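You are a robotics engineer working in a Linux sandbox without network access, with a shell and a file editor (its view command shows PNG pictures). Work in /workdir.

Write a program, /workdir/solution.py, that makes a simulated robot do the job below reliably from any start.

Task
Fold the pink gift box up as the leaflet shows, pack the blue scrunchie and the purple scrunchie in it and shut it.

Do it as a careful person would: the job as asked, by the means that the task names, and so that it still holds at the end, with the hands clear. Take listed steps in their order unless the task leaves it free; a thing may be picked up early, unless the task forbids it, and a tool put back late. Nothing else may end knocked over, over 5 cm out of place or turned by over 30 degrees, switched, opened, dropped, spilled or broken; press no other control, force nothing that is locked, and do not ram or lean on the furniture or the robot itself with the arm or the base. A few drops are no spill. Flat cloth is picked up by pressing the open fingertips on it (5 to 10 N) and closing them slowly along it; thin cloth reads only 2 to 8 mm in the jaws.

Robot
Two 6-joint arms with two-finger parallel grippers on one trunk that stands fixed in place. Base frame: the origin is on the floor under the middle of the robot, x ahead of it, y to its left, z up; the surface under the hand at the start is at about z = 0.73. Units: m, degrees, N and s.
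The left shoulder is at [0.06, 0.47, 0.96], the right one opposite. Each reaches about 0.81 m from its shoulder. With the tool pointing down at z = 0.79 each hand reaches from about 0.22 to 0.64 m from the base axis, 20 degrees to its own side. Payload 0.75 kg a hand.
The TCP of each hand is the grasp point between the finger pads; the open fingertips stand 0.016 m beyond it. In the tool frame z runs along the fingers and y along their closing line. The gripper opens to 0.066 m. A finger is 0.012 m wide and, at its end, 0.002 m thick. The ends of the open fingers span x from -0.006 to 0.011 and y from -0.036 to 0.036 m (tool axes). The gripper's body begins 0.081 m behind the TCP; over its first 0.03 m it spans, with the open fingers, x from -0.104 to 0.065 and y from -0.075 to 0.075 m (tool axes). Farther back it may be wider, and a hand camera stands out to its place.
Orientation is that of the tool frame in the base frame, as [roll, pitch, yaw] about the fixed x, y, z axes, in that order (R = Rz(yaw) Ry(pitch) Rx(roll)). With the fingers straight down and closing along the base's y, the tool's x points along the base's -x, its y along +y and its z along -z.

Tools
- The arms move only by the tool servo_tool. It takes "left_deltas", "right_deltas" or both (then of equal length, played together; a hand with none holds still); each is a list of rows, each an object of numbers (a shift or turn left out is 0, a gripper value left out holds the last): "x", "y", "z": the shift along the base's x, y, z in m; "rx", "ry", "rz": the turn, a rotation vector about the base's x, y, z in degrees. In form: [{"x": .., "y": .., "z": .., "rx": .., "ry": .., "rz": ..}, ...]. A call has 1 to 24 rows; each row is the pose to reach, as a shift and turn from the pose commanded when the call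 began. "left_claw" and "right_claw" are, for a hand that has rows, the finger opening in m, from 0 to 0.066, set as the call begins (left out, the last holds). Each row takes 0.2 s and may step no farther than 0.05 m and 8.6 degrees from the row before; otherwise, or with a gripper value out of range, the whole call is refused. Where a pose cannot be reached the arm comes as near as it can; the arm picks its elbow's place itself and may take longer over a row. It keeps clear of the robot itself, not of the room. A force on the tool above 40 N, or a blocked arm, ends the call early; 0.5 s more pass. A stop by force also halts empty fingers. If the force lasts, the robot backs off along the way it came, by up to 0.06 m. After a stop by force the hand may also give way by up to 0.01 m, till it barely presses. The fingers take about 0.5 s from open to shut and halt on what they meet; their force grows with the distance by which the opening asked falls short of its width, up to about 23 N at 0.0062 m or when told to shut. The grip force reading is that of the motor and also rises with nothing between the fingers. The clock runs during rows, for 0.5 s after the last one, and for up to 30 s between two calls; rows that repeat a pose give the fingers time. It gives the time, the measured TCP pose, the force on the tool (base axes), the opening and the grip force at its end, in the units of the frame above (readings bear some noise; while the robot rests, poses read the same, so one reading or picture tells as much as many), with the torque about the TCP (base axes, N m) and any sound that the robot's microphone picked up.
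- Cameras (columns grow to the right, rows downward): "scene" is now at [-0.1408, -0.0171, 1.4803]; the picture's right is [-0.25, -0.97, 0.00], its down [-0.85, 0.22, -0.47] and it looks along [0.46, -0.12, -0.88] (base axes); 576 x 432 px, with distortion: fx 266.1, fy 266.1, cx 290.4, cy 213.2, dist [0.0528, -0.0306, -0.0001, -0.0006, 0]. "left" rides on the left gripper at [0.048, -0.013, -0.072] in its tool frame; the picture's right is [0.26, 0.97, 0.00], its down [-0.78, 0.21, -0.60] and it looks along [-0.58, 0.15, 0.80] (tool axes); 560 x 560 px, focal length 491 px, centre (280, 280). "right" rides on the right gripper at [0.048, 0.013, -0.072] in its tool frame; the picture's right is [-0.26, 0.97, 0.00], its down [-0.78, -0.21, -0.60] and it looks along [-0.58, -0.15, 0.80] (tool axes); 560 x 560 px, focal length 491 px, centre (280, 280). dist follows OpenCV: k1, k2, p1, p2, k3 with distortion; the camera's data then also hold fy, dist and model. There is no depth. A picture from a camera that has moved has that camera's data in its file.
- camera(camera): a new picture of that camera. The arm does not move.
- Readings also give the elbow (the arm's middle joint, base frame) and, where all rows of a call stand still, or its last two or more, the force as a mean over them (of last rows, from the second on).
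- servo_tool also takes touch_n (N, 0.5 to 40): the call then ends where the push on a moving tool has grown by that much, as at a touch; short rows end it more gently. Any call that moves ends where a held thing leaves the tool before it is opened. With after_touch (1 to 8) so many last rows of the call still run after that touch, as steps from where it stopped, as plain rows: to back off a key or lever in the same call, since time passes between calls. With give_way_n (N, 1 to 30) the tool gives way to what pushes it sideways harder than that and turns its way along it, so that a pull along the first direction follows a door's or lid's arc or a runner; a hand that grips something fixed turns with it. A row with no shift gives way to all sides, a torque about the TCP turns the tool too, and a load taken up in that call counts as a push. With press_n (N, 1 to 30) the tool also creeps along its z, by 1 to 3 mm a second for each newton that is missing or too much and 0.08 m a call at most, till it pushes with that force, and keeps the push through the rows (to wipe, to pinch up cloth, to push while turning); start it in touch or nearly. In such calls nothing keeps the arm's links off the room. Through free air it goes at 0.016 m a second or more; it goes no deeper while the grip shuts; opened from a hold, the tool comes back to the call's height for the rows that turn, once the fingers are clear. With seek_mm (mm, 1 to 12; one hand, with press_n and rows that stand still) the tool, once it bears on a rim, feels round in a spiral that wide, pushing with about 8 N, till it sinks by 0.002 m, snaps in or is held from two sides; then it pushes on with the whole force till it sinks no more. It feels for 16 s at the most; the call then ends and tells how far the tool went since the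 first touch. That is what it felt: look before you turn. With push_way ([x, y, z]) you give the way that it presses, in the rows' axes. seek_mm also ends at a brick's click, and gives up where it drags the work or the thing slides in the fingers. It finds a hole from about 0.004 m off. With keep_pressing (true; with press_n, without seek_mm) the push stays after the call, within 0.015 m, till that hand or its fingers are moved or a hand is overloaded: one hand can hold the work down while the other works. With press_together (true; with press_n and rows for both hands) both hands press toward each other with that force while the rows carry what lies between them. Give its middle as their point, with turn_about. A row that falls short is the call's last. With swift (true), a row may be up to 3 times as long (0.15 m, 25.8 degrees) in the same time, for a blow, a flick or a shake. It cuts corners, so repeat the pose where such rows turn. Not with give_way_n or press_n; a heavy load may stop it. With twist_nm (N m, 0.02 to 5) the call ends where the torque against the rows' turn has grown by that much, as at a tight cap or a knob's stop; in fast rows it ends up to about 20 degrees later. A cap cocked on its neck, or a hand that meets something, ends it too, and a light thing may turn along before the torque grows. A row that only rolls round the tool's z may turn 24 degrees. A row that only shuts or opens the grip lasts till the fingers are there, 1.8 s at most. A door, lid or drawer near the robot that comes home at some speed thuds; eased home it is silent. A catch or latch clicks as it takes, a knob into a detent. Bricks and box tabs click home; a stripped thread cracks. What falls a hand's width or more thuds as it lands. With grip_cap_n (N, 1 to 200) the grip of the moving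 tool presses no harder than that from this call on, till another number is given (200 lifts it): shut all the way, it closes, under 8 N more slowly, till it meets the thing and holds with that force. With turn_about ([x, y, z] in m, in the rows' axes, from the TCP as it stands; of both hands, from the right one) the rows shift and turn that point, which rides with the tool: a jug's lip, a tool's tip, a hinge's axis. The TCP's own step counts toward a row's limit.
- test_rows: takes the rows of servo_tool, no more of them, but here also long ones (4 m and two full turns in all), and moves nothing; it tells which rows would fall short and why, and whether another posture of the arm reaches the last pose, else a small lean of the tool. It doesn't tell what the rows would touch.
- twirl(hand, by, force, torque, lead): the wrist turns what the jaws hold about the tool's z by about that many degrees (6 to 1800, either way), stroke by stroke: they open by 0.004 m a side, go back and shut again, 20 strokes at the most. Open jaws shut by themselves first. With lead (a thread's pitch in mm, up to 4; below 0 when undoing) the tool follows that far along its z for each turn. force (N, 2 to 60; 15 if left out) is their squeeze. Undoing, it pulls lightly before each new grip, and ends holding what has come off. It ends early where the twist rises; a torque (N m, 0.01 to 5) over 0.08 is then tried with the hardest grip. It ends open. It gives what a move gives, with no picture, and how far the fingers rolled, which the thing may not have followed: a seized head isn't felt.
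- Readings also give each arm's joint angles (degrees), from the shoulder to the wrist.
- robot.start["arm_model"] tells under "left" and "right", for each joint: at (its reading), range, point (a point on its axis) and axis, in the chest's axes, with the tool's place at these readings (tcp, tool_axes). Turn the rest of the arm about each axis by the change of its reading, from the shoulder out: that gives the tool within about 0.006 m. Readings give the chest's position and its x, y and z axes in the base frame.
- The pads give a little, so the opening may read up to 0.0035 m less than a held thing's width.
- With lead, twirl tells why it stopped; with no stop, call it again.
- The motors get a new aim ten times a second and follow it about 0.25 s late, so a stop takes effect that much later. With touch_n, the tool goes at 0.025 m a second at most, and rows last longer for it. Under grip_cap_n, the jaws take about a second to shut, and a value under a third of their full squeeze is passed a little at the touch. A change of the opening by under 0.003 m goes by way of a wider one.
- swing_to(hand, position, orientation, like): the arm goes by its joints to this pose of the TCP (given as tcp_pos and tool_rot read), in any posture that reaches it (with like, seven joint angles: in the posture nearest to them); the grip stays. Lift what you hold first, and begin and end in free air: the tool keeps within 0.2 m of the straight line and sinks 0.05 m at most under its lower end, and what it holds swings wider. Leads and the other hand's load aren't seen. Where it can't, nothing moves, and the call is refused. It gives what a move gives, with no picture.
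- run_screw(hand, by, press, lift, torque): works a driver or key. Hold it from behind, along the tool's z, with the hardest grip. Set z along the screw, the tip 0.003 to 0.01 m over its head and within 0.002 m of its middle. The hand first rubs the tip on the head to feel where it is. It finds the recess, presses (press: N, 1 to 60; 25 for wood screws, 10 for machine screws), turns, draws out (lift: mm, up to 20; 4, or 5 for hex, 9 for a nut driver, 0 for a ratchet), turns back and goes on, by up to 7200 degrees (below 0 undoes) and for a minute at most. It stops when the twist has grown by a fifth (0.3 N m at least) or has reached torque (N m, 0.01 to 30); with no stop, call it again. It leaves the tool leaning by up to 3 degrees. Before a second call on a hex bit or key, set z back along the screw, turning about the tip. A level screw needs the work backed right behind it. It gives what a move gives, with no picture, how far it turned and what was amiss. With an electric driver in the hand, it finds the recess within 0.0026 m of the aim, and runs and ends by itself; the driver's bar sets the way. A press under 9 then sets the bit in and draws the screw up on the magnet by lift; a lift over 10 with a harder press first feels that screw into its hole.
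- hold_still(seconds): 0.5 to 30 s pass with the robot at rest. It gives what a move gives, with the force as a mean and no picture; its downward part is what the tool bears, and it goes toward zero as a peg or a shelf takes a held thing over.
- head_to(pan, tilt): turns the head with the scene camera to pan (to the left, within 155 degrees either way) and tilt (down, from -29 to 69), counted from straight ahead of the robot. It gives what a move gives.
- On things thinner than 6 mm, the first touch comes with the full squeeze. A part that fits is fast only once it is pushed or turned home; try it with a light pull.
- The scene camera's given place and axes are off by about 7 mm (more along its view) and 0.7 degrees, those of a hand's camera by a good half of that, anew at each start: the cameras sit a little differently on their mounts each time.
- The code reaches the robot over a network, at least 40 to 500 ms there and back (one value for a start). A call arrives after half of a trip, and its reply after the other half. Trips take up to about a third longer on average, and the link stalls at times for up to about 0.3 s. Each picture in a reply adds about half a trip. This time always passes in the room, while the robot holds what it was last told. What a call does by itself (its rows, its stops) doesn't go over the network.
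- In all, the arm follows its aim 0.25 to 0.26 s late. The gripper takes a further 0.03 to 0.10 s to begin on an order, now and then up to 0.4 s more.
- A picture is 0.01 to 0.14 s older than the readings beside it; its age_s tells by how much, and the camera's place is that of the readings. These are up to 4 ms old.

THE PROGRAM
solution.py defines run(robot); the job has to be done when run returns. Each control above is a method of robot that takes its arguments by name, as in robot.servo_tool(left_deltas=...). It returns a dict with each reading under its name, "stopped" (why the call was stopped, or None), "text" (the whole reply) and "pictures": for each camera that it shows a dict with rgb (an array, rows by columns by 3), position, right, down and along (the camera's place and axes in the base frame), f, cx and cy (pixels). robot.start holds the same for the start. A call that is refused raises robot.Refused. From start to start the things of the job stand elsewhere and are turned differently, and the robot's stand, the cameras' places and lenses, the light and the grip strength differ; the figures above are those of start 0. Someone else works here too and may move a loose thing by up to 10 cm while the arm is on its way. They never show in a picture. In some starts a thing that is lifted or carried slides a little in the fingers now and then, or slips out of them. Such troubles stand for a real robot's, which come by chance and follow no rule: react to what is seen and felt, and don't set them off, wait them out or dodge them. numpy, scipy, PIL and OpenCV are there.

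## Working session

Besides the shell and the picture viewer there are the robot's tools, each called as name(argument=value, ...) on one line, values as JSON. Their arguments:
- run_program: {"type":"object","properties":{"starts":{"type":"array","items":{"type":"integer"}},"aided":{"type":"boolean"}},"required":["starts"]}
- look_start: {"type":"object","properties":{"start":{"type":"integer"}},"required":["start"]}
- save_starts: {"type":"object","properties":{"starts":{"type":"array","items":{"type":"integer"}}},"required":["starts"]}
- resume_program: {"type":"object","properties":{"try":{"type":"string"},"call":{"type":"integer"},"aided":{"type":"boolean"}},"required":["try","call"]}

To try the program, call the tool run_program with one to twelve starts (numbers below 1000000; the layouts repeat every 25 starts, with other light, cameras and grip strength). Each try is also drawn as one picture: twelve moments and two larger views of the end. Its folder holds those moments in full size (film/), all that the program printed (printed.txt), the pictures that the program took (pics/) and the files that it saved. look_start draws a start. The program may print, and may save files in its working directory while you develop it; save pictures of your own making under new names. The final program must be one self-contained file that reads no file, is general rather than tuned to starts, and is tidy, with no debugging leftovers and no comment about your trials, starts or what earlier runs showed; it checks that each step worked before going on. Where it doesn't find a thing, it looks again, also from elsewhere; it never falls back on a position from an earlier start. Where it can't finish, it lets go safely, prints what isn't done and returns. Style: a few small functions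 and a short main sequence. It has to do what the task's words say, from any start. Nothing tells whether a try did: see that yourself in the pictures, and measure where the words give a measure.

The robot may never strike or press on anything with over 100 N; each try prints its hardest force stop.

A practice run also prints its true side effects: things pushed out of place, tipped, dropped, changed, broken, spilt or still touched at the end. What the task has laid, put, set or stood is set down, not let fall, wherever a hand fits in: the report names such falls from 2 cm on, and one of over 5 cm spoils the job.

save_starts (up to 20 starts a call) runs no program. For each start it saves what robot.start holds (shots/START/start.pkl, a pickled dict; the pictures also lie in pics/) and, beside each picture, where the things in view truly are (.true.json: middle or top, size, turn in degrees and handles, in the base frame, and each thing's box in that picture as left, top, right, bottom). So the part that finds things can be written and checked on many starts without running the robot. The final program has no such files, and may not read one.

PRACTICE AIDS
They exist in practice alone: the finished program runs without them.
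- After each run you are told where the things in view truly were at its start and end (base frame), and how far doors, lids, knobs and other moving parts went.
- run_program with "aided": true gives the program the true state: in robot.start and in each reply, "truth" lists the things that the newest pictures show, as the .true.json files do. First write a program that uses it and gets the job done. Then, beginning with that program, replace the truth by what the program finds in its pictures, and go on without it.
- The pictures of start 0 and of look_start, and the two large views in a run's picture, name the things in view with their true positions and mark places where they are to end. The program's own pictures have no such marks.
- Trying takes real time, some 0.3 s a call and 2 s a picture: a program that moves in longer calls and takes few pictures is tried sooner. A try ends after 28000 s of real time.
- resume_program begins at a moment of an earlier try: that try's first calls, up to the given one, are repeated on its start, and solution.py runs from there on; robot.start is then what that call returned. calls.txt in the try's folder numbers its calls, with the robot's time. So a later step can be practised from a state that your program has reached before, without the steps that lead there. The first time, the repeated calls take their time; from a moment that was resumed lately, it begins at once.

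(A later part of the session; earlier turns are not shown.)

```bash
cd /workdir && cat dev.py ops.py e.py b.sh l.sh
```

```text
import pickle, cv2
np.set_printoptions(precision=1, suppress=True, linewidth=200)
def log(*a):
    with open('log.txt', 'a') as f: print(*a, file=f)
SHORT = {'left side':'Ls','right side':'Rs','left front ear':'Lfe','right front ear':'Rfe','left back ear':'Lbe','right back ear':'Rbe','front wall':'F','wall top':'T','inner wall':'I','back wall':'B','lid':'lid','lid flap':'flap','left lid wing':'Lw','right lid wing':'Rw'}
def tr(r):
    T = {t['name'][14:]: t for t in r.get('truth', []) if t['name'].startswith('pink')}
    b = T.get('')
    return (('box %s %s t%s ' % (b['centre'], b['yaw'], b['tilt'])) if b else '') + ' '.join('%s=%.0f' % (SHORT[k], T[k]['now']) for k in SHORT if k in T and abs(T[k]['now']) > 1.6)
class Box:
    def __init__(s, x, y, yaw): s.o = np.array([x, y, 0.73]); s.yaw = yaw; s.R = Rz(np.radians(yaw))
    def w(s, X, Y, Z): return s.o + s.R @ np.array([X, Y, Z]) / 1e3
    def b(s, p): return s.R.T @ (p - s.o) * 1e3
    def aim(s, az, tilt, roll=0): return aim(az + s.yaw, tilt, roll)
def st(G, B, tag='', hs=()):
    log(G.calls(), tag, *['%s lag%s F%s' % (h[0], B.b(a.tip()[0]) - B.b(a.tip(a.goal)[0]), (B.R.T @ a.force).round(0)) for h, a in G.arms.items() if h[0] in hs], tr(G.r))
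def pic(G, *cams):
    for c in cams: G.take(G.robot.camera(camera=c))
def setup0(robot):
    G = Rig(robot)
    G.arms['left'].off = np.radians([1.39, 0.35 - .04 * 6.5, -0.49 + .33, -3.15, 1.2, 0]); G.arms['right'].off = np.radians([0.65, -1.75 + .08 * 6.5, 1.22 + .066, 0, -2.73, 1.62])
    G.arms['left'].bias[2] = .0052; G.arms['right'].bias[2] = -.0027
    return G, Box(0.405, -0.042, 16.1)
def swing(G, h, p, R):
    a = G.arms[h]; G.swing(h, a.solve(p, R, a.q))
def hand(B, lx, ly, caz):
    """fingers lean toward (lx, ly) degrees; tool x (camera side) toward azimuth caz, box frame"""
    z = np.array([np.tan(np.radians(lx)), np.tan(np.radians(ly)), -1]); z /= np.linalg.norm(z)
    y = np.array([np.sin(np.radians(caz)), -np.cos(np.radians(caz)), 0]); y -= z * (y @ z); y /= np.linalg.norm(y)
    return B.R @ np.c_[np.cross(y, z), y, z]
def at(B, P, R, off=(0, 0, 0)): return B.w(*P) - R @ np.array(off) / 1e3, R
def touch(G, B, h, P, R, o, lag=1.2, z0=8, tag='touch'):
    a = G.arms[h]; G.move(h, at(B, (P[0], P[1], z0 + 4), R, o)); G.move(h, at(B, (P[0], P[1], z0), R, o), step=0.002)
    zs = [B.b(a.tip()[0] + a.tip()[1] @ np.array(o) / 1e3)[2]]; z = z0
    for k in range(14):
        z -= 1.5; G.move(h, at(B, (P[0], P[1], z), R, o)); zs.append(B.b(a.tip()[0] + a.tip()[1] @ np.array(o) / 1e3)[2]); log('  ', tag, z, round(zs[-1], 1), a.force)
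        if len(zs) > 2 and zs[-3] - zs[-1] < 3 - lag * 1.5: break
    return z, zs[-1]
def wp(G, B, h, o): a = G.arms[h]; return B.b(a.tip()[0] + a.tip()[1] @ np.array(o) / 1e3)
def rebox(G, B):
    T = {t['name']: t for t in G.r['truth']}; b = T['pink gift box']; yaw = b['yaw']
    if 'pink gift box left side' in T and 'pink gift box right side' in T:
        d = np.subtract(T['pink gift box right side']['pivot'], T['pink gift box left side']['pivot']); yaw = np.degrees(np.arctan2(d[1], d[0]))
    B.__init__(b['centre'][0], b['centre'][1], yaw)
def land(G, B, h, P, R, o, z=9, lag=1.3):
    a = G.arms[h]; a.load = np.zeros(3); G.move(h, at(B, (*P, z + 6), R, o)); G.move(h, at(B, (*P, z), R, o)); ref = wp(G, B, h, o)[2] - z
    while z > -12:
        z -= 1.5; G.move(h, at(B, (*P, z), R, o)); zm = wp(G, B, h, o)[2]
        if zm - z - min(ref, 0.5) > lag: break
    log('landed', zm, 'cmd', z, a.force); return zm
def push(G, h, fz):
    a = G.arms[h]; a.load = np.array([0, 0, -fz]); G.play({h: [a.goal] * 2})
def ang(G, name): return ([t['now'] for t in G.r['truth'] if t['name'] == 'pink gift box ' + name] + [np.nan])[0]
class Hinge:
    """o: point on the crease (mm, box frame); u: outward; v: the way the fingers lean"""
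    def __init__(s, B, o, u, v, lean):
        s.B = B; s.o = np.array([*o, 0.]); s.u = np.array([*u, 0.]); s.v = np.array([*v, 0.]); l = np.radians(lean)
        z = s.v * np.sin(l) - np.array([0, 0, np.cos(l)]); x = -s.v * np.cos(l) - np.array([0, 0, np.sin(l)]); y = np.cross(z, x)
        s.R0 = np.c_[x, y, z]; s.sy = np.sign(y @ s.u); s.ax = np.cross(s.u, [0, 0, 1]); s.cx = 7.5 if lean > 0 else 2.5 if lean == 0 else -2.5
    def R(s, phi): return s.B.R @ rotm(s.ax * np.radians(phi)) @ s.R0
    def fin(s, w): return np.array([s.cx, -s.sy * w / 2, 0])
    def pose(s, d, z, phi, w): return at(s.B, s.o + s.u * d + [0, 0, z], s.R(phi), s.fin(w))
    def where(s, G, h, w): p = wp(G, s.B, h, s.fin(w)) - s.o; return np.array([p @ s.u, p @ s.v, p[2]])
def park(G, h): swing(G, h, np.array([0.33, 0.36 if h == 'left' else -0.36, 0.93]), aim(-30 if h == 'left' else 30, 10))
def rehold(G, B, h, P, R, force=15):
    a = G.arms[h]; a.claw = 0; swing(G, h, *at(B, (*P, 6), R, (2.5, 0, 0))); hold(G, B, h, P, R, force, 9)
def state(G, h, H, name):
    a = G.arms[h]; return '%.1f/w%.1f/g%.0f/F%.0f/%s' % (ang(G, name), a.width * 1e3, G.r[h + '_grip_force'], a.force[2], H.where(G, h, a.width * 1e3))
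def both(G, moves, **kw):
    P = {h: G.line(h, m) for h, m in moves.items()}; n = max(map(len, P.values()))
    for h in P:
        Q = np.array([G.arms[h].goal] + P[h]); t = np.linspace(0, len(Q) - 1, n + 1)[1:]
        P[h] = list(np.array([np.interp(t, np.arange(len(Q)), Q[:, j]) for j in range(6)]).T)
    return G.play(P, **kw)
sn = lambda t: np.sin(np.radians(t)); cs = lambda t: np.cos(np.radians(t))
def go(G, h, poses, load=None, claw=None, turn=4, step=0.02, fix=0, **kw):
    a = G.arms[h]; a.trim = a.trim + 0.9 * (a.goal - a.q) if fix else np.zeros(6)
    if fix: a.trim *= min(1, fix / 1e3 / (1e-9 + np.linalg.norm(fk(h, a.goal + a.trim)[0] - fk(h, a.goal)[0])))
    if load is not None: a.load = np.array([0, 0, -load])
    if claw is not None: a.claw = claw / 1e3
    return G.play({h: G.line(h, poses, step, turn)}, **kw)
def level(G, h, H, d, w):
    a = G.arms[h]; e = []
    for phi, dd, z, ww in ((2, d, 3, w), (-8, d + w + 4, 0, -w)):
        go(G, h, [H.pose(dd, z + 7, phi, ww)], 0, w, grip_cap_n=200); go(G, h, [H.pose(dd, z, phi, ww)] * 2, 6); e.append(H.where(G, h, ww)[2] - z)
        a.bias[2] -= e[-1] / 1e3; go(G, h, [H.pose(dd, z + 7, phi, ww)], 0)
    a.bias[2] += e[1] / 1e3; log('  level', np.array(e))
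    return np.degrees((max(e[1], 0) - 3) / w)
def crimp(G, B, h, H, L, name, tops=(14, 24, 33), cap=9, P=18, gap=5):
    a = G.arms[h]; w0 = min(66, L + 22); d = L + gap - w0; go(G, h, [H.pose(d, 70, 0, w0)], 0, w0); pl = level(G, h, H, d, w0)
    for dz in (-0.4, -1.2, 0.4):
        p0 = pl + np.degrees(dz / w0)
        go(G, h, [H.pose(d, 10, p0, w0)], 0, w0, grip_cap_n=200); go(G, h, [H.pose(d, 3, p0, w0)] * 2, 6)
        go(G, h, [H.pose(d, 3, p0, w0 - gap - 1)] * 3, 9, w0 - 20, grip_cap_n=cap); log(' shut', state(G, h, H, name))
        go(G, h, [H.pose(d, 3, p0 + t, w0 - gap - 2) for t in np.arange(0.4, 3.3, 0.4)], P); log(' ease', state(G, h, H, name))
        for phi in tops:
            go(G, h, [H.pose(d, 3 + 0.06 * phi, phi, a.width * 1e3)], claw=w0 - 26 if phi > 20 else None, turn=3); log(' crimp', phi, state(G, h, H, name))
            ok = a.width > a.claw + 0.002
            if not ok: break
        go(G, h, [H.pose(d, 3 + 0.06 * phi, phi, a.width * 1e3)], 2)
        go(G, h, [H.pose(d, 9, phi, w0 - 6), H.pose(d, 11, phi, w0), H.pose(d, 12, 3, w0)], 0, w0, grip_cap_n=200)
        if ok or phi > 20: break
    st(G, B, 'crimped')
def hold(G, B, h, P, R, force=15, z=70):
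    o = (2.5, 0, 0); go(G, h, [at(B, (*P, z), R, o), at(B, (*P, 9), R, o)], 0, 0); go(G, h, [at(B, (*P, 3), R, o)]); go(G, h, [at(B, (*P, 3), R, o)] * 2, force); st(G, B, 'hold', h[0])
def unhold(G, B, h, dz=0.07):
    a = G.arms[h]; p, R = a.tip(a.goal); go(G, h, [(p, R), (p + [0, 0, 0.008], R), (p + [0, 0, dz], R)], 0)
def sweep(G, B, h, H, L, name, end, w=60, th0=16, r1=43, lean=-22, bite=3, press=((142, 12), (151, 20), (160, 22), (162, 22))):
    a = G.arms[h]
    def P(t, bite=0):
        if t <= 90: return H.pose(L * cs(t) + 1.5 * sn(t) - bite, max(3.5, 1.5 + L * sn(t) - np.interp(t, [40, 90], [15, 11])), -4, -w)
        r = np.interp(t, [90, 125], [L - 11, r1]); return H.pose(r * cs(t) + 1.5 * sn(t), 1.5 + r * sn(t) - 1.5 * cs(t), np.interp(t, [90, 130], [-4, lean]), -w)
    p, R = P(th0, -8); go(G, h, [(p + [0, 0, 0.008], R), (p, R)], 0, w)
    go(G, h, [P(t, bite if t < 50 else 0) for t in np.linspace(th0, end, 14)], step=0.01); st(G, B, ' sweep', h[0])
    for t, f in press:
        a.load = B.R @ (-H.u * sn(t) + np.array([0, 0, cs(t)])) * f; ok = go(G, h, [P(t)] * 2, fix=8 * (t > 150)); u, _, z = H.where(G, h, -w)
        st(G, B, ' press %d at %.0f r%.0f' % (t, np.degrees(np.arctan2(z - 1.5, u)), np.hypot(u, z - 1.5)), h[0])
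        if not ok: break
    p, R = P(70, -12); go(G, h, [P(t) for t in np.linspace(t, 70, 9)] + [(p, R), (p + [0, 0, 0.045], R)], 0); st(G, B, ' rest')
def carry(G, B, h, H, x, y, yaw):
    go(G, h, [H.pose(5, 75, 0, 0), H.pose(5, 20, 0, 0)], 0, 50); go(G, h, [H.pose(0, 20, 0, 0)] * 4, 0, 0, grip_cap_n=200)
    P = []; b0 = np.array([*B.o[:2], B.yaw])
    for t in np.linspace(0, 1, 9): B.__init__(*(b0 * (1 - t) + np.array([x, y, yaw]) * t)); P.append(H.pose(0, 22, 0, 0))
    go(G, h, P + [H.pose(0, 20, 0, 0)]); st(G, B, 'carried', h[0]); go(G, h, [H.pose(5, 20, 0, 0)] * 3, 0, 50); go(G, h, [H.pose(5, 75, 0, 0)])
def grab(G, B, h, sx, Y, lean, z, d=4):
    H = Hinge(B, (sx * 86.5, Y), (sx, 0), (0, -np.sign(Y)), lean)
    go(G, h, [H.pose(d, 80, 0, 0), H.pose(d, z, 0, 0)], 0, 52); go(G, h, [H.pose(0, z, 0, 0)] * 4, 0, 0, grip_cap_n=200); st(G, B, 'grab w%.1f' % (G.arms[h].width * 1e3), h[0]); return H
def drop(G, h, H, z): go(G, h, [H.pose(4, z, 0, 0)] * 3 + [H.pose(4, 80, 0, 0)], 0, 52)
def ear(G, B, h, sx, sy, R, end=178):
    def P(e, z=32):
        s = np.interp(e, [90, 170], [34, 29]); return at(B, (sx * (86.5 - s * sn(e) - 6.5 * sn(max(0, e - 90))), sy * (60.7 + s * cs(e)), z), R, (2.5, 0, 0))
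    go(G, h, [P(-72, 75), P(-72)], 0, 0)
    go(G, h, [P(e) for e in np.linspace(-55, end, 18)]); st(G, B, ' ear', h[0]); G.arms[h].load = B.R @ [sx * 4, 0, 0]; go(G, h, [P(end)] * 4); st(G, B, ' ear', 'lr')
    go(G, h, [P(e) for e in np.linspace(end, 62, 7)[1:]] + [P(62, 80)], 0)
def E(t): return np.array([cs(t), sn(t)])
def shove(G, B, h, H, L, end, phi=-38, t0=11, spiral=0.05, marks=()):
    """closed fingers get under a lifted edge and push the panel over"""
    a = G.arms[h]; sl = 90 + phi + 11
    def P(t, back=0):
        n = E(t - 90) * 1.5 + [0, 1.5]
        if t < sl:
            e = L * E(t) + n; p = e - min(12, (e[1] - 4) / sn(sl)) * E(sl)
        else: p = (L - 12 - (t - sl) * spiral) * E(t) + n
        p = p - 2 * E(90 + sl - 11) + [back, 0]
        return H.pose(p[0], max(3.5, p[1]), phi, 0)
    p, R = P(t0, 8); go(G, h, [(p + [0, 0, 0.02], R), (p, R)], 0, 0); t = t0
    for m in (*marks, end): go(G, h, [P(x) for x in np.linspace(t, m, 2 + int(abs(m - t) / 10))], step=0.01); t = m; st(G, B, ' shove %d' % m, h[0])
    p, R = P(70, 12); go(G, h, [P(x) for x in np.linspace(end, 70, 6)] + [(p, R), (p + [0, 0, 0.04], R)]); st(G, B, ' rest')
def lift(G, B, h, X, top=46):
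    H = Hinge(B, (X, -64.1), (0, -1), (1, 0), -5)
    go(G, h, [H.pose(55, 75, 0, 0), H.pose(55, 32, 0, 0)], 0, 50); go(G, h, [H.pose(53, 32, 0, 0)] * 4, 0, 0); st(G, B, ' pinched %.1f' % (G.arms[h].width * 1e3), h[0])
    def P(f): phi = f * 0.55; u, z = 48.8 * E(f) + 7 * E(f + 5) + 29 * E(93 + phi) + [0, 1.5]; return H.pose(u, z, phi, 0)
    go(G, h, [P(f) for f in np.linspace(0, top, 7)]); st(G, B, ' lifted', h[0]); go(G, h, [P(f) for f in np.linspace(top, 22, 3)])
    p, R = P(22); go(G, h, [(p, R)] * 2 + [(p + [0, 0, 0.05], R)], 0, 60); st(G, B, ' rest')
def roll(G, B, h, X, lean, du=-2):
    H = Hinge(B, (X, -64.1 - du), (0, -1), (1, 0), lean); a = G.arms[h]; w = 66
    def P(f):
        r = np.interp(f, [20, 50, 90], [48, 42, 39]); u, z = r * E(f) + 1.5 * E(f - 90) + [0, 1.5]
        return H.pose(u, z - np.interp(f, [20, 50], [9, 0]), np.interp(f, [20, 50], [-40, -45]), -w)
    go(G, h, [H.pose(68, 60, -30, -w), H.pose(64, 8, -40, -w)], 0, w)
    for fs in ((20, 30, 40, 50), (60, 70), (80, 90), (90,)): go(G, h, [P(f) for f in fs], step=0.01, fix=10 * (fs[0] > 20)); st(G, B, ' raise %d' % fs[-1], h[0])
    pic(G, h)
    for z, phi, w in ((39, -45, 58), (35, -38, 52), (27.7, -30, 48), (23.4, -22, 40.5), (20.3, -13, 31), (18.4, -6, 23.4), (15.8, -2, 16), (14, 0, 0)):
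        go(G, h, [H.pose(1.5, z, phi, -max(w, 10))] * 2, 0, w, fix=6); st(G, B, ' down %d w%.1f g%.0f %s' % (w, a.width * 1e3, G.r[h + '_grip_force'], 'click' in G.r['text']), h[0])
        if w in (40.5,): pic(G, h)
    pic(G, h); go(G, h, [H.pose(1.5, 12, 0, -10)] * 3, 15); st(G, B, ' push w%.1f %s' % (a.width * 1e3, 'click' in G.r['text']), h[0]); log('MARK', G.calls())
    seat(G, B, H)
def seat(G, B, H, h='right', k='left', Y=-64):
    a = G.arms[h]; p, R0 = a.tip(); go(G, h, [(p, R0)] * 2, 0); unhold(G, B, k); R = hand(B, 8, -25, 270); o = (2.5, 0, 0); rebox(G, B)
    go(G, k, [at(B, (-45, Y, 75), R, o), at(B, (-45, Y, 60), R, o)]); go(G, k, [at(B, (-45, Y, 52), R, o)] * 2); pic(G, k); go(G, k, [at(B, (-45, Y, 54), R, o)] * 2, 12); st(G, B, ' ridge %s' % ('click' in G.r['text']), 'lr')
    go(G, h, [(p, R0)] * 2, 0, 7); st(G, B, ' ease w%.1f g%.0f %s' % (a.width * 1e3, G.r[h + '_grip_force'], 'click' in G.r['text']), 'lr')
    for f in (18, 24, 28): go(G, k, [at(B, (-45, Y + 1, 52), R, o)] * 2, f); st(G, B, ' ridge w%.1f %s' % (a.width * 1e3, 'click' in G.r['text']), 'lr')
    pic(G, k); go(G, h, [(p, R0)] * 2, 0, 30); st(G, B, ' let go %s' % ('click' in G.r['text'])); unhold(G, B, k, 0.04); st(G, B); go(G, h, [H.pose(1.5, 90, 0, -10)]); pic(G, h, k, 'scene'); st(G, B)

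def wings(G, B):
    h, k = 'left', 'right'; RR = hand(B, 0, 40, 180)
    for sx, P, R in ((1, (-62, 123), hand(B, 30, 22, 150)), (-1, (10, 122), RR)):
        H = Hinge(B, (sx * 82, 198), (sx, 0), (0, -sx), 5.5 * sx)
        if sx < 0: unhold(G, B, k); go(G, k, [at(B, (0, 60, 90), R)])
        swing(G, h, *H.pose(0, 80, 0, 0)); swing(G, k, *at(B, (*P, 80), R)); hold(G, B, k, P, R)
        crimp(G, B, h, H, 40.6, ('left' if sx < 0 else 'right') + ' lid wing', P=18 if sx < 0 else 22, tops=(14, 24, 31)); rebox(G, B); sweep(G, B, h, H, 40.6, '', 160, w=50, r1=32, lean=-10, bite=5, press=((170, 4), (180, 8))); rebox(G, B)
    H = Hinge(B, (0, 231.1), (0, 1), (1, 0), 4); swing(G, h, *H.pose(20, 80, 0, 0)); unhold(G, B, k, 0.015); hold(G, B, k, (8, 100), RR, z=18)
    crimp(G, B, h, H, 39.3, 'lid flap'); go(G, h, [H.pose(0, 50, 0, 0), H.pose(50, 50, -38, 0)]); unhold(G, B, k, 0.015); hold(G, B, k, (8, 160), RR, z=18)
    shove(G, B, h, H, 39.3, 152, t0=14, spiral=0, marks=(100,)); unhold(G, B, k); pic(G, 'scene'); log('MARK', G.calls())
def Qp(H, u, z, phi, w): u, z = np.array([u, z]) - 2 * E(180 + phi); return H.pose(u, z, phi, w)
def Sp(H, t, w, back=0):
    r = 114 if w else 132
    return Qp(H, *((r + t / 12) * E(t) + 1.5 * E(t - 90) + [back, 1.5]), np.interp(t, [25, 47, 90], [-52, -46, -40]), w)
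def back(G, B, f0=65):
    h, k = 'left', 'right'; rebox(G, B); hold(G, B, k, (8, -2), hand(B, 0, 24, 180))
    H = Hinge(B, (0, 64.1), (0, 1), (1, 0), 8)
    def P(t): u, z = (167 + min(3, t / 5)) * E(t) + 24 * E(t + f0) + [0, 1.5]; return H.pose(u, z, t + f0 - 90, 0)
    p, R = P(0); go(G, h, [(p - R[:, 2] * 0.04, R), (p, R)], 0, 40); go(G, h, [(p, R)] * 4, 0, 0); st(G, B, 'pinched %.1f' % (G.arms[h].width * 1e3), 'lr')
    go(G, h, [P(t) for t in np.linspace(0, 58, 8)]); st(G, B, 'lifted', 'lr'); go(G, h, [P(t) for t in np.linspace(58, 30, 4)])
    p, R = P(30); go(G, h, [(p, R)] * 2 + [(p - R[:, 2] * 0.035, R)], 0, 50); st(G, B, 'rest')
    go(G, h, [Qp(H, 190, 150, -30, 0), Sp(H, 17, 0, 60), Sp(H, 17, 0)], 0, 0)
    for ts in ((25, 32, 40, 50, 60), (70, 80, 90, 93)): go(G, h, [Sp(H, t, 0) for t in ts]); st(G, B, 'up %d' % ts[-1], 'lr')
    go(G, h, [Sp(H, t, 0) for t in (80, 70, 60, 50, 40, 33)] + [Sp(H, 33, 0, 70)]); unhold(G, B, k); pic(G, 'scene'); st(G, B, 'rest'); log('MARK', G.calls())
def lid(G, B, f0=65):
    h, k = 'left', 'right'; RR = hand(B, 0, 42, 180); o = (2.5, 0, 0); rebox(G, B); w = 44; H = Hinge(B, (0, 64.1), (0, 1), (1, 0), 8)
    go(G, k, [at(B, (0, -60, 90), RR, o), at(B, (0, -60, 60), RR, o)], 0, 0); go(G, k, [at(B, (0, -60, 52), RR, o)]); go(G, k, [at(B, (0, -60, 52), RR, o)] * 2, 15)
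    G.arms[k].load = B.R @ [0, 5, -16]; go(G, k, [at(B, (0, -60, 52), RR, o)] * 2); st(G, B, 'ridge', 'r')
    def Q(u, z): return Qp(H, u, z, -40, w)
    def T(a): return np.interp(a, [0, 30, 60], [72, 45, 35]) * E(90 + a) + 1.5 * E(a) + [0, 50.5]
    go(G, h, [Sp(H, 33, w, 70), Sp(H, 33, w)], 0, w)
    for ts in ((40, 50, 60), (70, 80, 90)): go(G, h, [Sp(H, t, w) for t in ts]); st(G, B, 'up %d' % ts[-1], 'lr')
    for ts in ((10, 20, 30), (40, 52)): go(G, h, [Q(*T(t)) for t in ts], fix=6); st(G, B, 'over %d' % ts[-1], 'lr')
    pic(G, k, 'scene'); log('MARK', G.calls())
    RR = hand(B, 0, 50, 180)
    def F(e, f, c=19, off=0):
        y, z = 118 * E(180 - e) + c * E(180 - e + f) + (1.5 + off) * E(90 - e + f) + [64.1, 50.5]; return at(B, (0, y, z), RR, o)
    p, R = G.arms[k].tip(G.arms[k].goal); go(G, k, [(p, R), (p + [0, 0, 0.006], R), at(B, (0, -95, 85), RR, o)], 0); st(G, B, 'free', 'lr')
    go(G, h, [Q(*T(60))] * 2, fix=6); go(G, k, [F(30, f0, off=25), F(30, f0, off=5)]); st(G, B, 'near', 'lr'); pic(G, k)
    for e, f in ((30, 85), (28, 100), (26, 112), (20, 112), (14, 108)):
        both(G, {k: [F(e, f)] * 2, h: [Q(*T(88 - e))] * 2}); st(G, B, 'tuck %d %d' % (e, f), 'lr')
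    pic(G, k); log('MARK', G.calls())
    R2 = hand(B, 0, 25, 180); go(G, k, [F(14, 108, off=12), at(B, (0, -70, 100), RR, o), at(B, (0, -40, 100), R2, o)]); st(G, B, 'off', 'lr')
    for z in (70, 60, 52): go(G, k, [at(B, (0, -42, z), R2, o)] * 2); st(G, B, 'press %s' % ('click' in G.r['text']), 'lr')
    go(G, k, [at(B, (0, -42, 52), R2, o)] * 2, 10); st(G, B, 'press %s' % ('click' in G.r['text']), 'lr'); p, R = Q(*T(76)); go(G, h, [(p + [0, 0.03, 0.05], R)]); st(G, B)
    unhold(G, B, k); G.take(G.robot.hold_still(seconds=5)); pic(G, k, 'scene'); st(G, B, 'end')
def ridge(G, B, k, pull=0):
    RR = hand(B, 0, 42, 180); o = (2.5, 0, 0)
    go(G, k, [at(B, (0, -60, 90), RR, o), at(B, (0, -60, 60), RR, o)], 0, 0); go(G, k, [at(B, (0, -60, 52), RR, o)]); go(G, k, [at(B, (0, -60, 52), RR, o)] * 2, 15)
    if pull: G.arms[k].load = B.R @ [0, pull, -16]; go(G, k, [at(B, (0, -60, 52), RR, o)] * 2)
def ears2(G, B):
    h, k = 'left', 'right'; ridge(G, B, k)
    for sx in (-1, 1):
        R = hand(B, 10 * (sx > 0), -38, 180)
        def P(e, z=34):
            s = np.interp(e, [90, 160], [34, 28]); return at(B, (sx * (86.5 - s * sn(e) - 6 * sn(max(0, e - 90))), 60.7 + s * cs(e), z), R, (2.5, 0, 0))
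        if sx < 0: swing(G, h, *P(35, 90))
        go(G, h, [P(35, 90), P(35)], 0, 0); go(G, h, [P(e) for e in np.linspace(45, 160, 10)]); st(G, B, ' ear', 'l')
        go(G, h, [P(e) for e in np.linspace(160, 60, 7)[1:]] + [P(60, 90)]); st(G, B, ' rest')
    unhold(G, B, k, 0.04); H = Hinge(B, (0, 64.1), (0, 1), (1, 0), 8); swing(G, h, *H.pose(190, 90, -25, 0))
def sides(G, B):
    h = 'right'; RL = lambda: hand(B, 0, -38, 180)
    H = Hinge(B, (-86.5, -42), (-1, 0), (0, 1), 12); swing(G, h, *H.pose(0, 70, 0, 0)); swing(G, 'left', *at(B, (0, 80, 70), RL())); hold(G, B, 'left', (0, 55), RL())
    crimp(G, B, h, H, 49, 'left side'); sweep(G, B, h, H, 49, 'left side', 135); unhold(G, B, 'left'); park(G, 'left'); pic(G, 'scene'); rebox(G, B)
    carry(G, B, h, Hinge(B, (-86.5, -20), (-1, 0), (0, 1), 5), 0.38, -0.04, 0); pic(G, 'scene'); st(G, B); rebox(G, B)
    H = Hinge(B, (86.5, -42), (1, 0), (0, 1), 12); go(G, h, [H.pose(0, 75, 0, 0)]); swing(G, 'left', *at(B, (0, 80, 70), RL())); hold(G, B, 'left', (0, 55), RL())
    crimp(G, B, h, H, 49, 'right side', P=23); sweep(G, B, h, H, 49, 'right side', 135); unhold(G, B, 'left', 0.08)
def ears(G, B):
    for sy, w, k, Y, z, end in ((-1, 'right', 'left', 45, 15, 143), (1, 'left', 'right', -22, 24, 128)):
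        for sx in (1, -1):
            R = hand(B, 10 if sx > 0 else -22, -sy * 40, 180); swing(G, w, *at(B, (sx * 115, sy * 80, 85), R))
            if sx == 1 and sy == 1: swing(G, k, *Hinge(B, (sx * 86.5, Y), (sx, 0), (0, sy), 37).pose(5, 80, 0, 0))
            H = grab(G, B, k, sx, Y, 37, z); ear(G, B, w, sx, sy, R); drop(G, k, H, z); pic(G, 'scene'); st(G, B); rebox(G, B)
def front(G, B):
    h = 'right'; RL = hand(B, 0, -38, 180); H = Hinge(B, (0, -112.9), (0, -1), (1, 0), 4)
    swing(G, h, *H.pose(0, 90, 0, 0)); swing(G, 'left', *at(B, (0, 100, 80), RL)); hold(G, B, 'left', (0, 90), RL)
    crimp(G, B, h, H, 53.8, 'inner wall', gap=4); HI = Hinge(B, (15, -119.9), (0, -1), (1, 0), -5)
    go(G, h, [H.pose(0, 50, 0, 0), HI.pose(60, 50, -38, 0)]); unhold(G, B, 'left', 0.02); go(G, 'left', [at(B, (0, -40, 25), RL)]); hold(G, B, 'left', (0, -80), RL, z=20)
    shove(G, B, h, HI, 46.8, 168, marks=(100, 150)); unhold(G, B, 'left', 0.012); go(G, 'left', [at(B, (0, -40, 25), RL)]); hold(G, B, 'left', (-18, 12), hand(B, 0, -42, 180), z=20); pic(G, 'scene'); log('MARK', G.calls())
    lift(G, B, h, 22); roll(G, B, h, 52, -8)
def run(robot):
    G, B = setup0(robot); B = Box(0.367, -0.035, -4.1)
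    for a in G.arms.values(): a.claw = 0; a.stale = True
    go(G, 'left', [at(B, (-30, 100, 110), hand(B, 8, -25, 270))]); wings(G, B); back(G, B, 70); lid(G, B, 67)
cat kin.py mot.py dev.py ops.py e.py > solution.py; python3 mock.py
cat $(ls -d runs/* | tail -1)/log.txt | python3 -c "
import sys,re
last={}
for l in sys.stdin:
    l=l.rstrip().replace('lag','')
    def f(m):
        k,v=m.group(1),int(m.group(2)); o=last.get(k,0)
        if abs(v-o)<2: return ''
        last[k]=v; return m.group(0)
    l=re.sub(r' (\w+)=(-?\d+)',f,l); l=re.sub(r'box \[0\.(\d+), (\S+), \S+\]',r'\1 \2',l).replace(' t0',''); print(re.sub(' +',' ',l)[:190])
"
```

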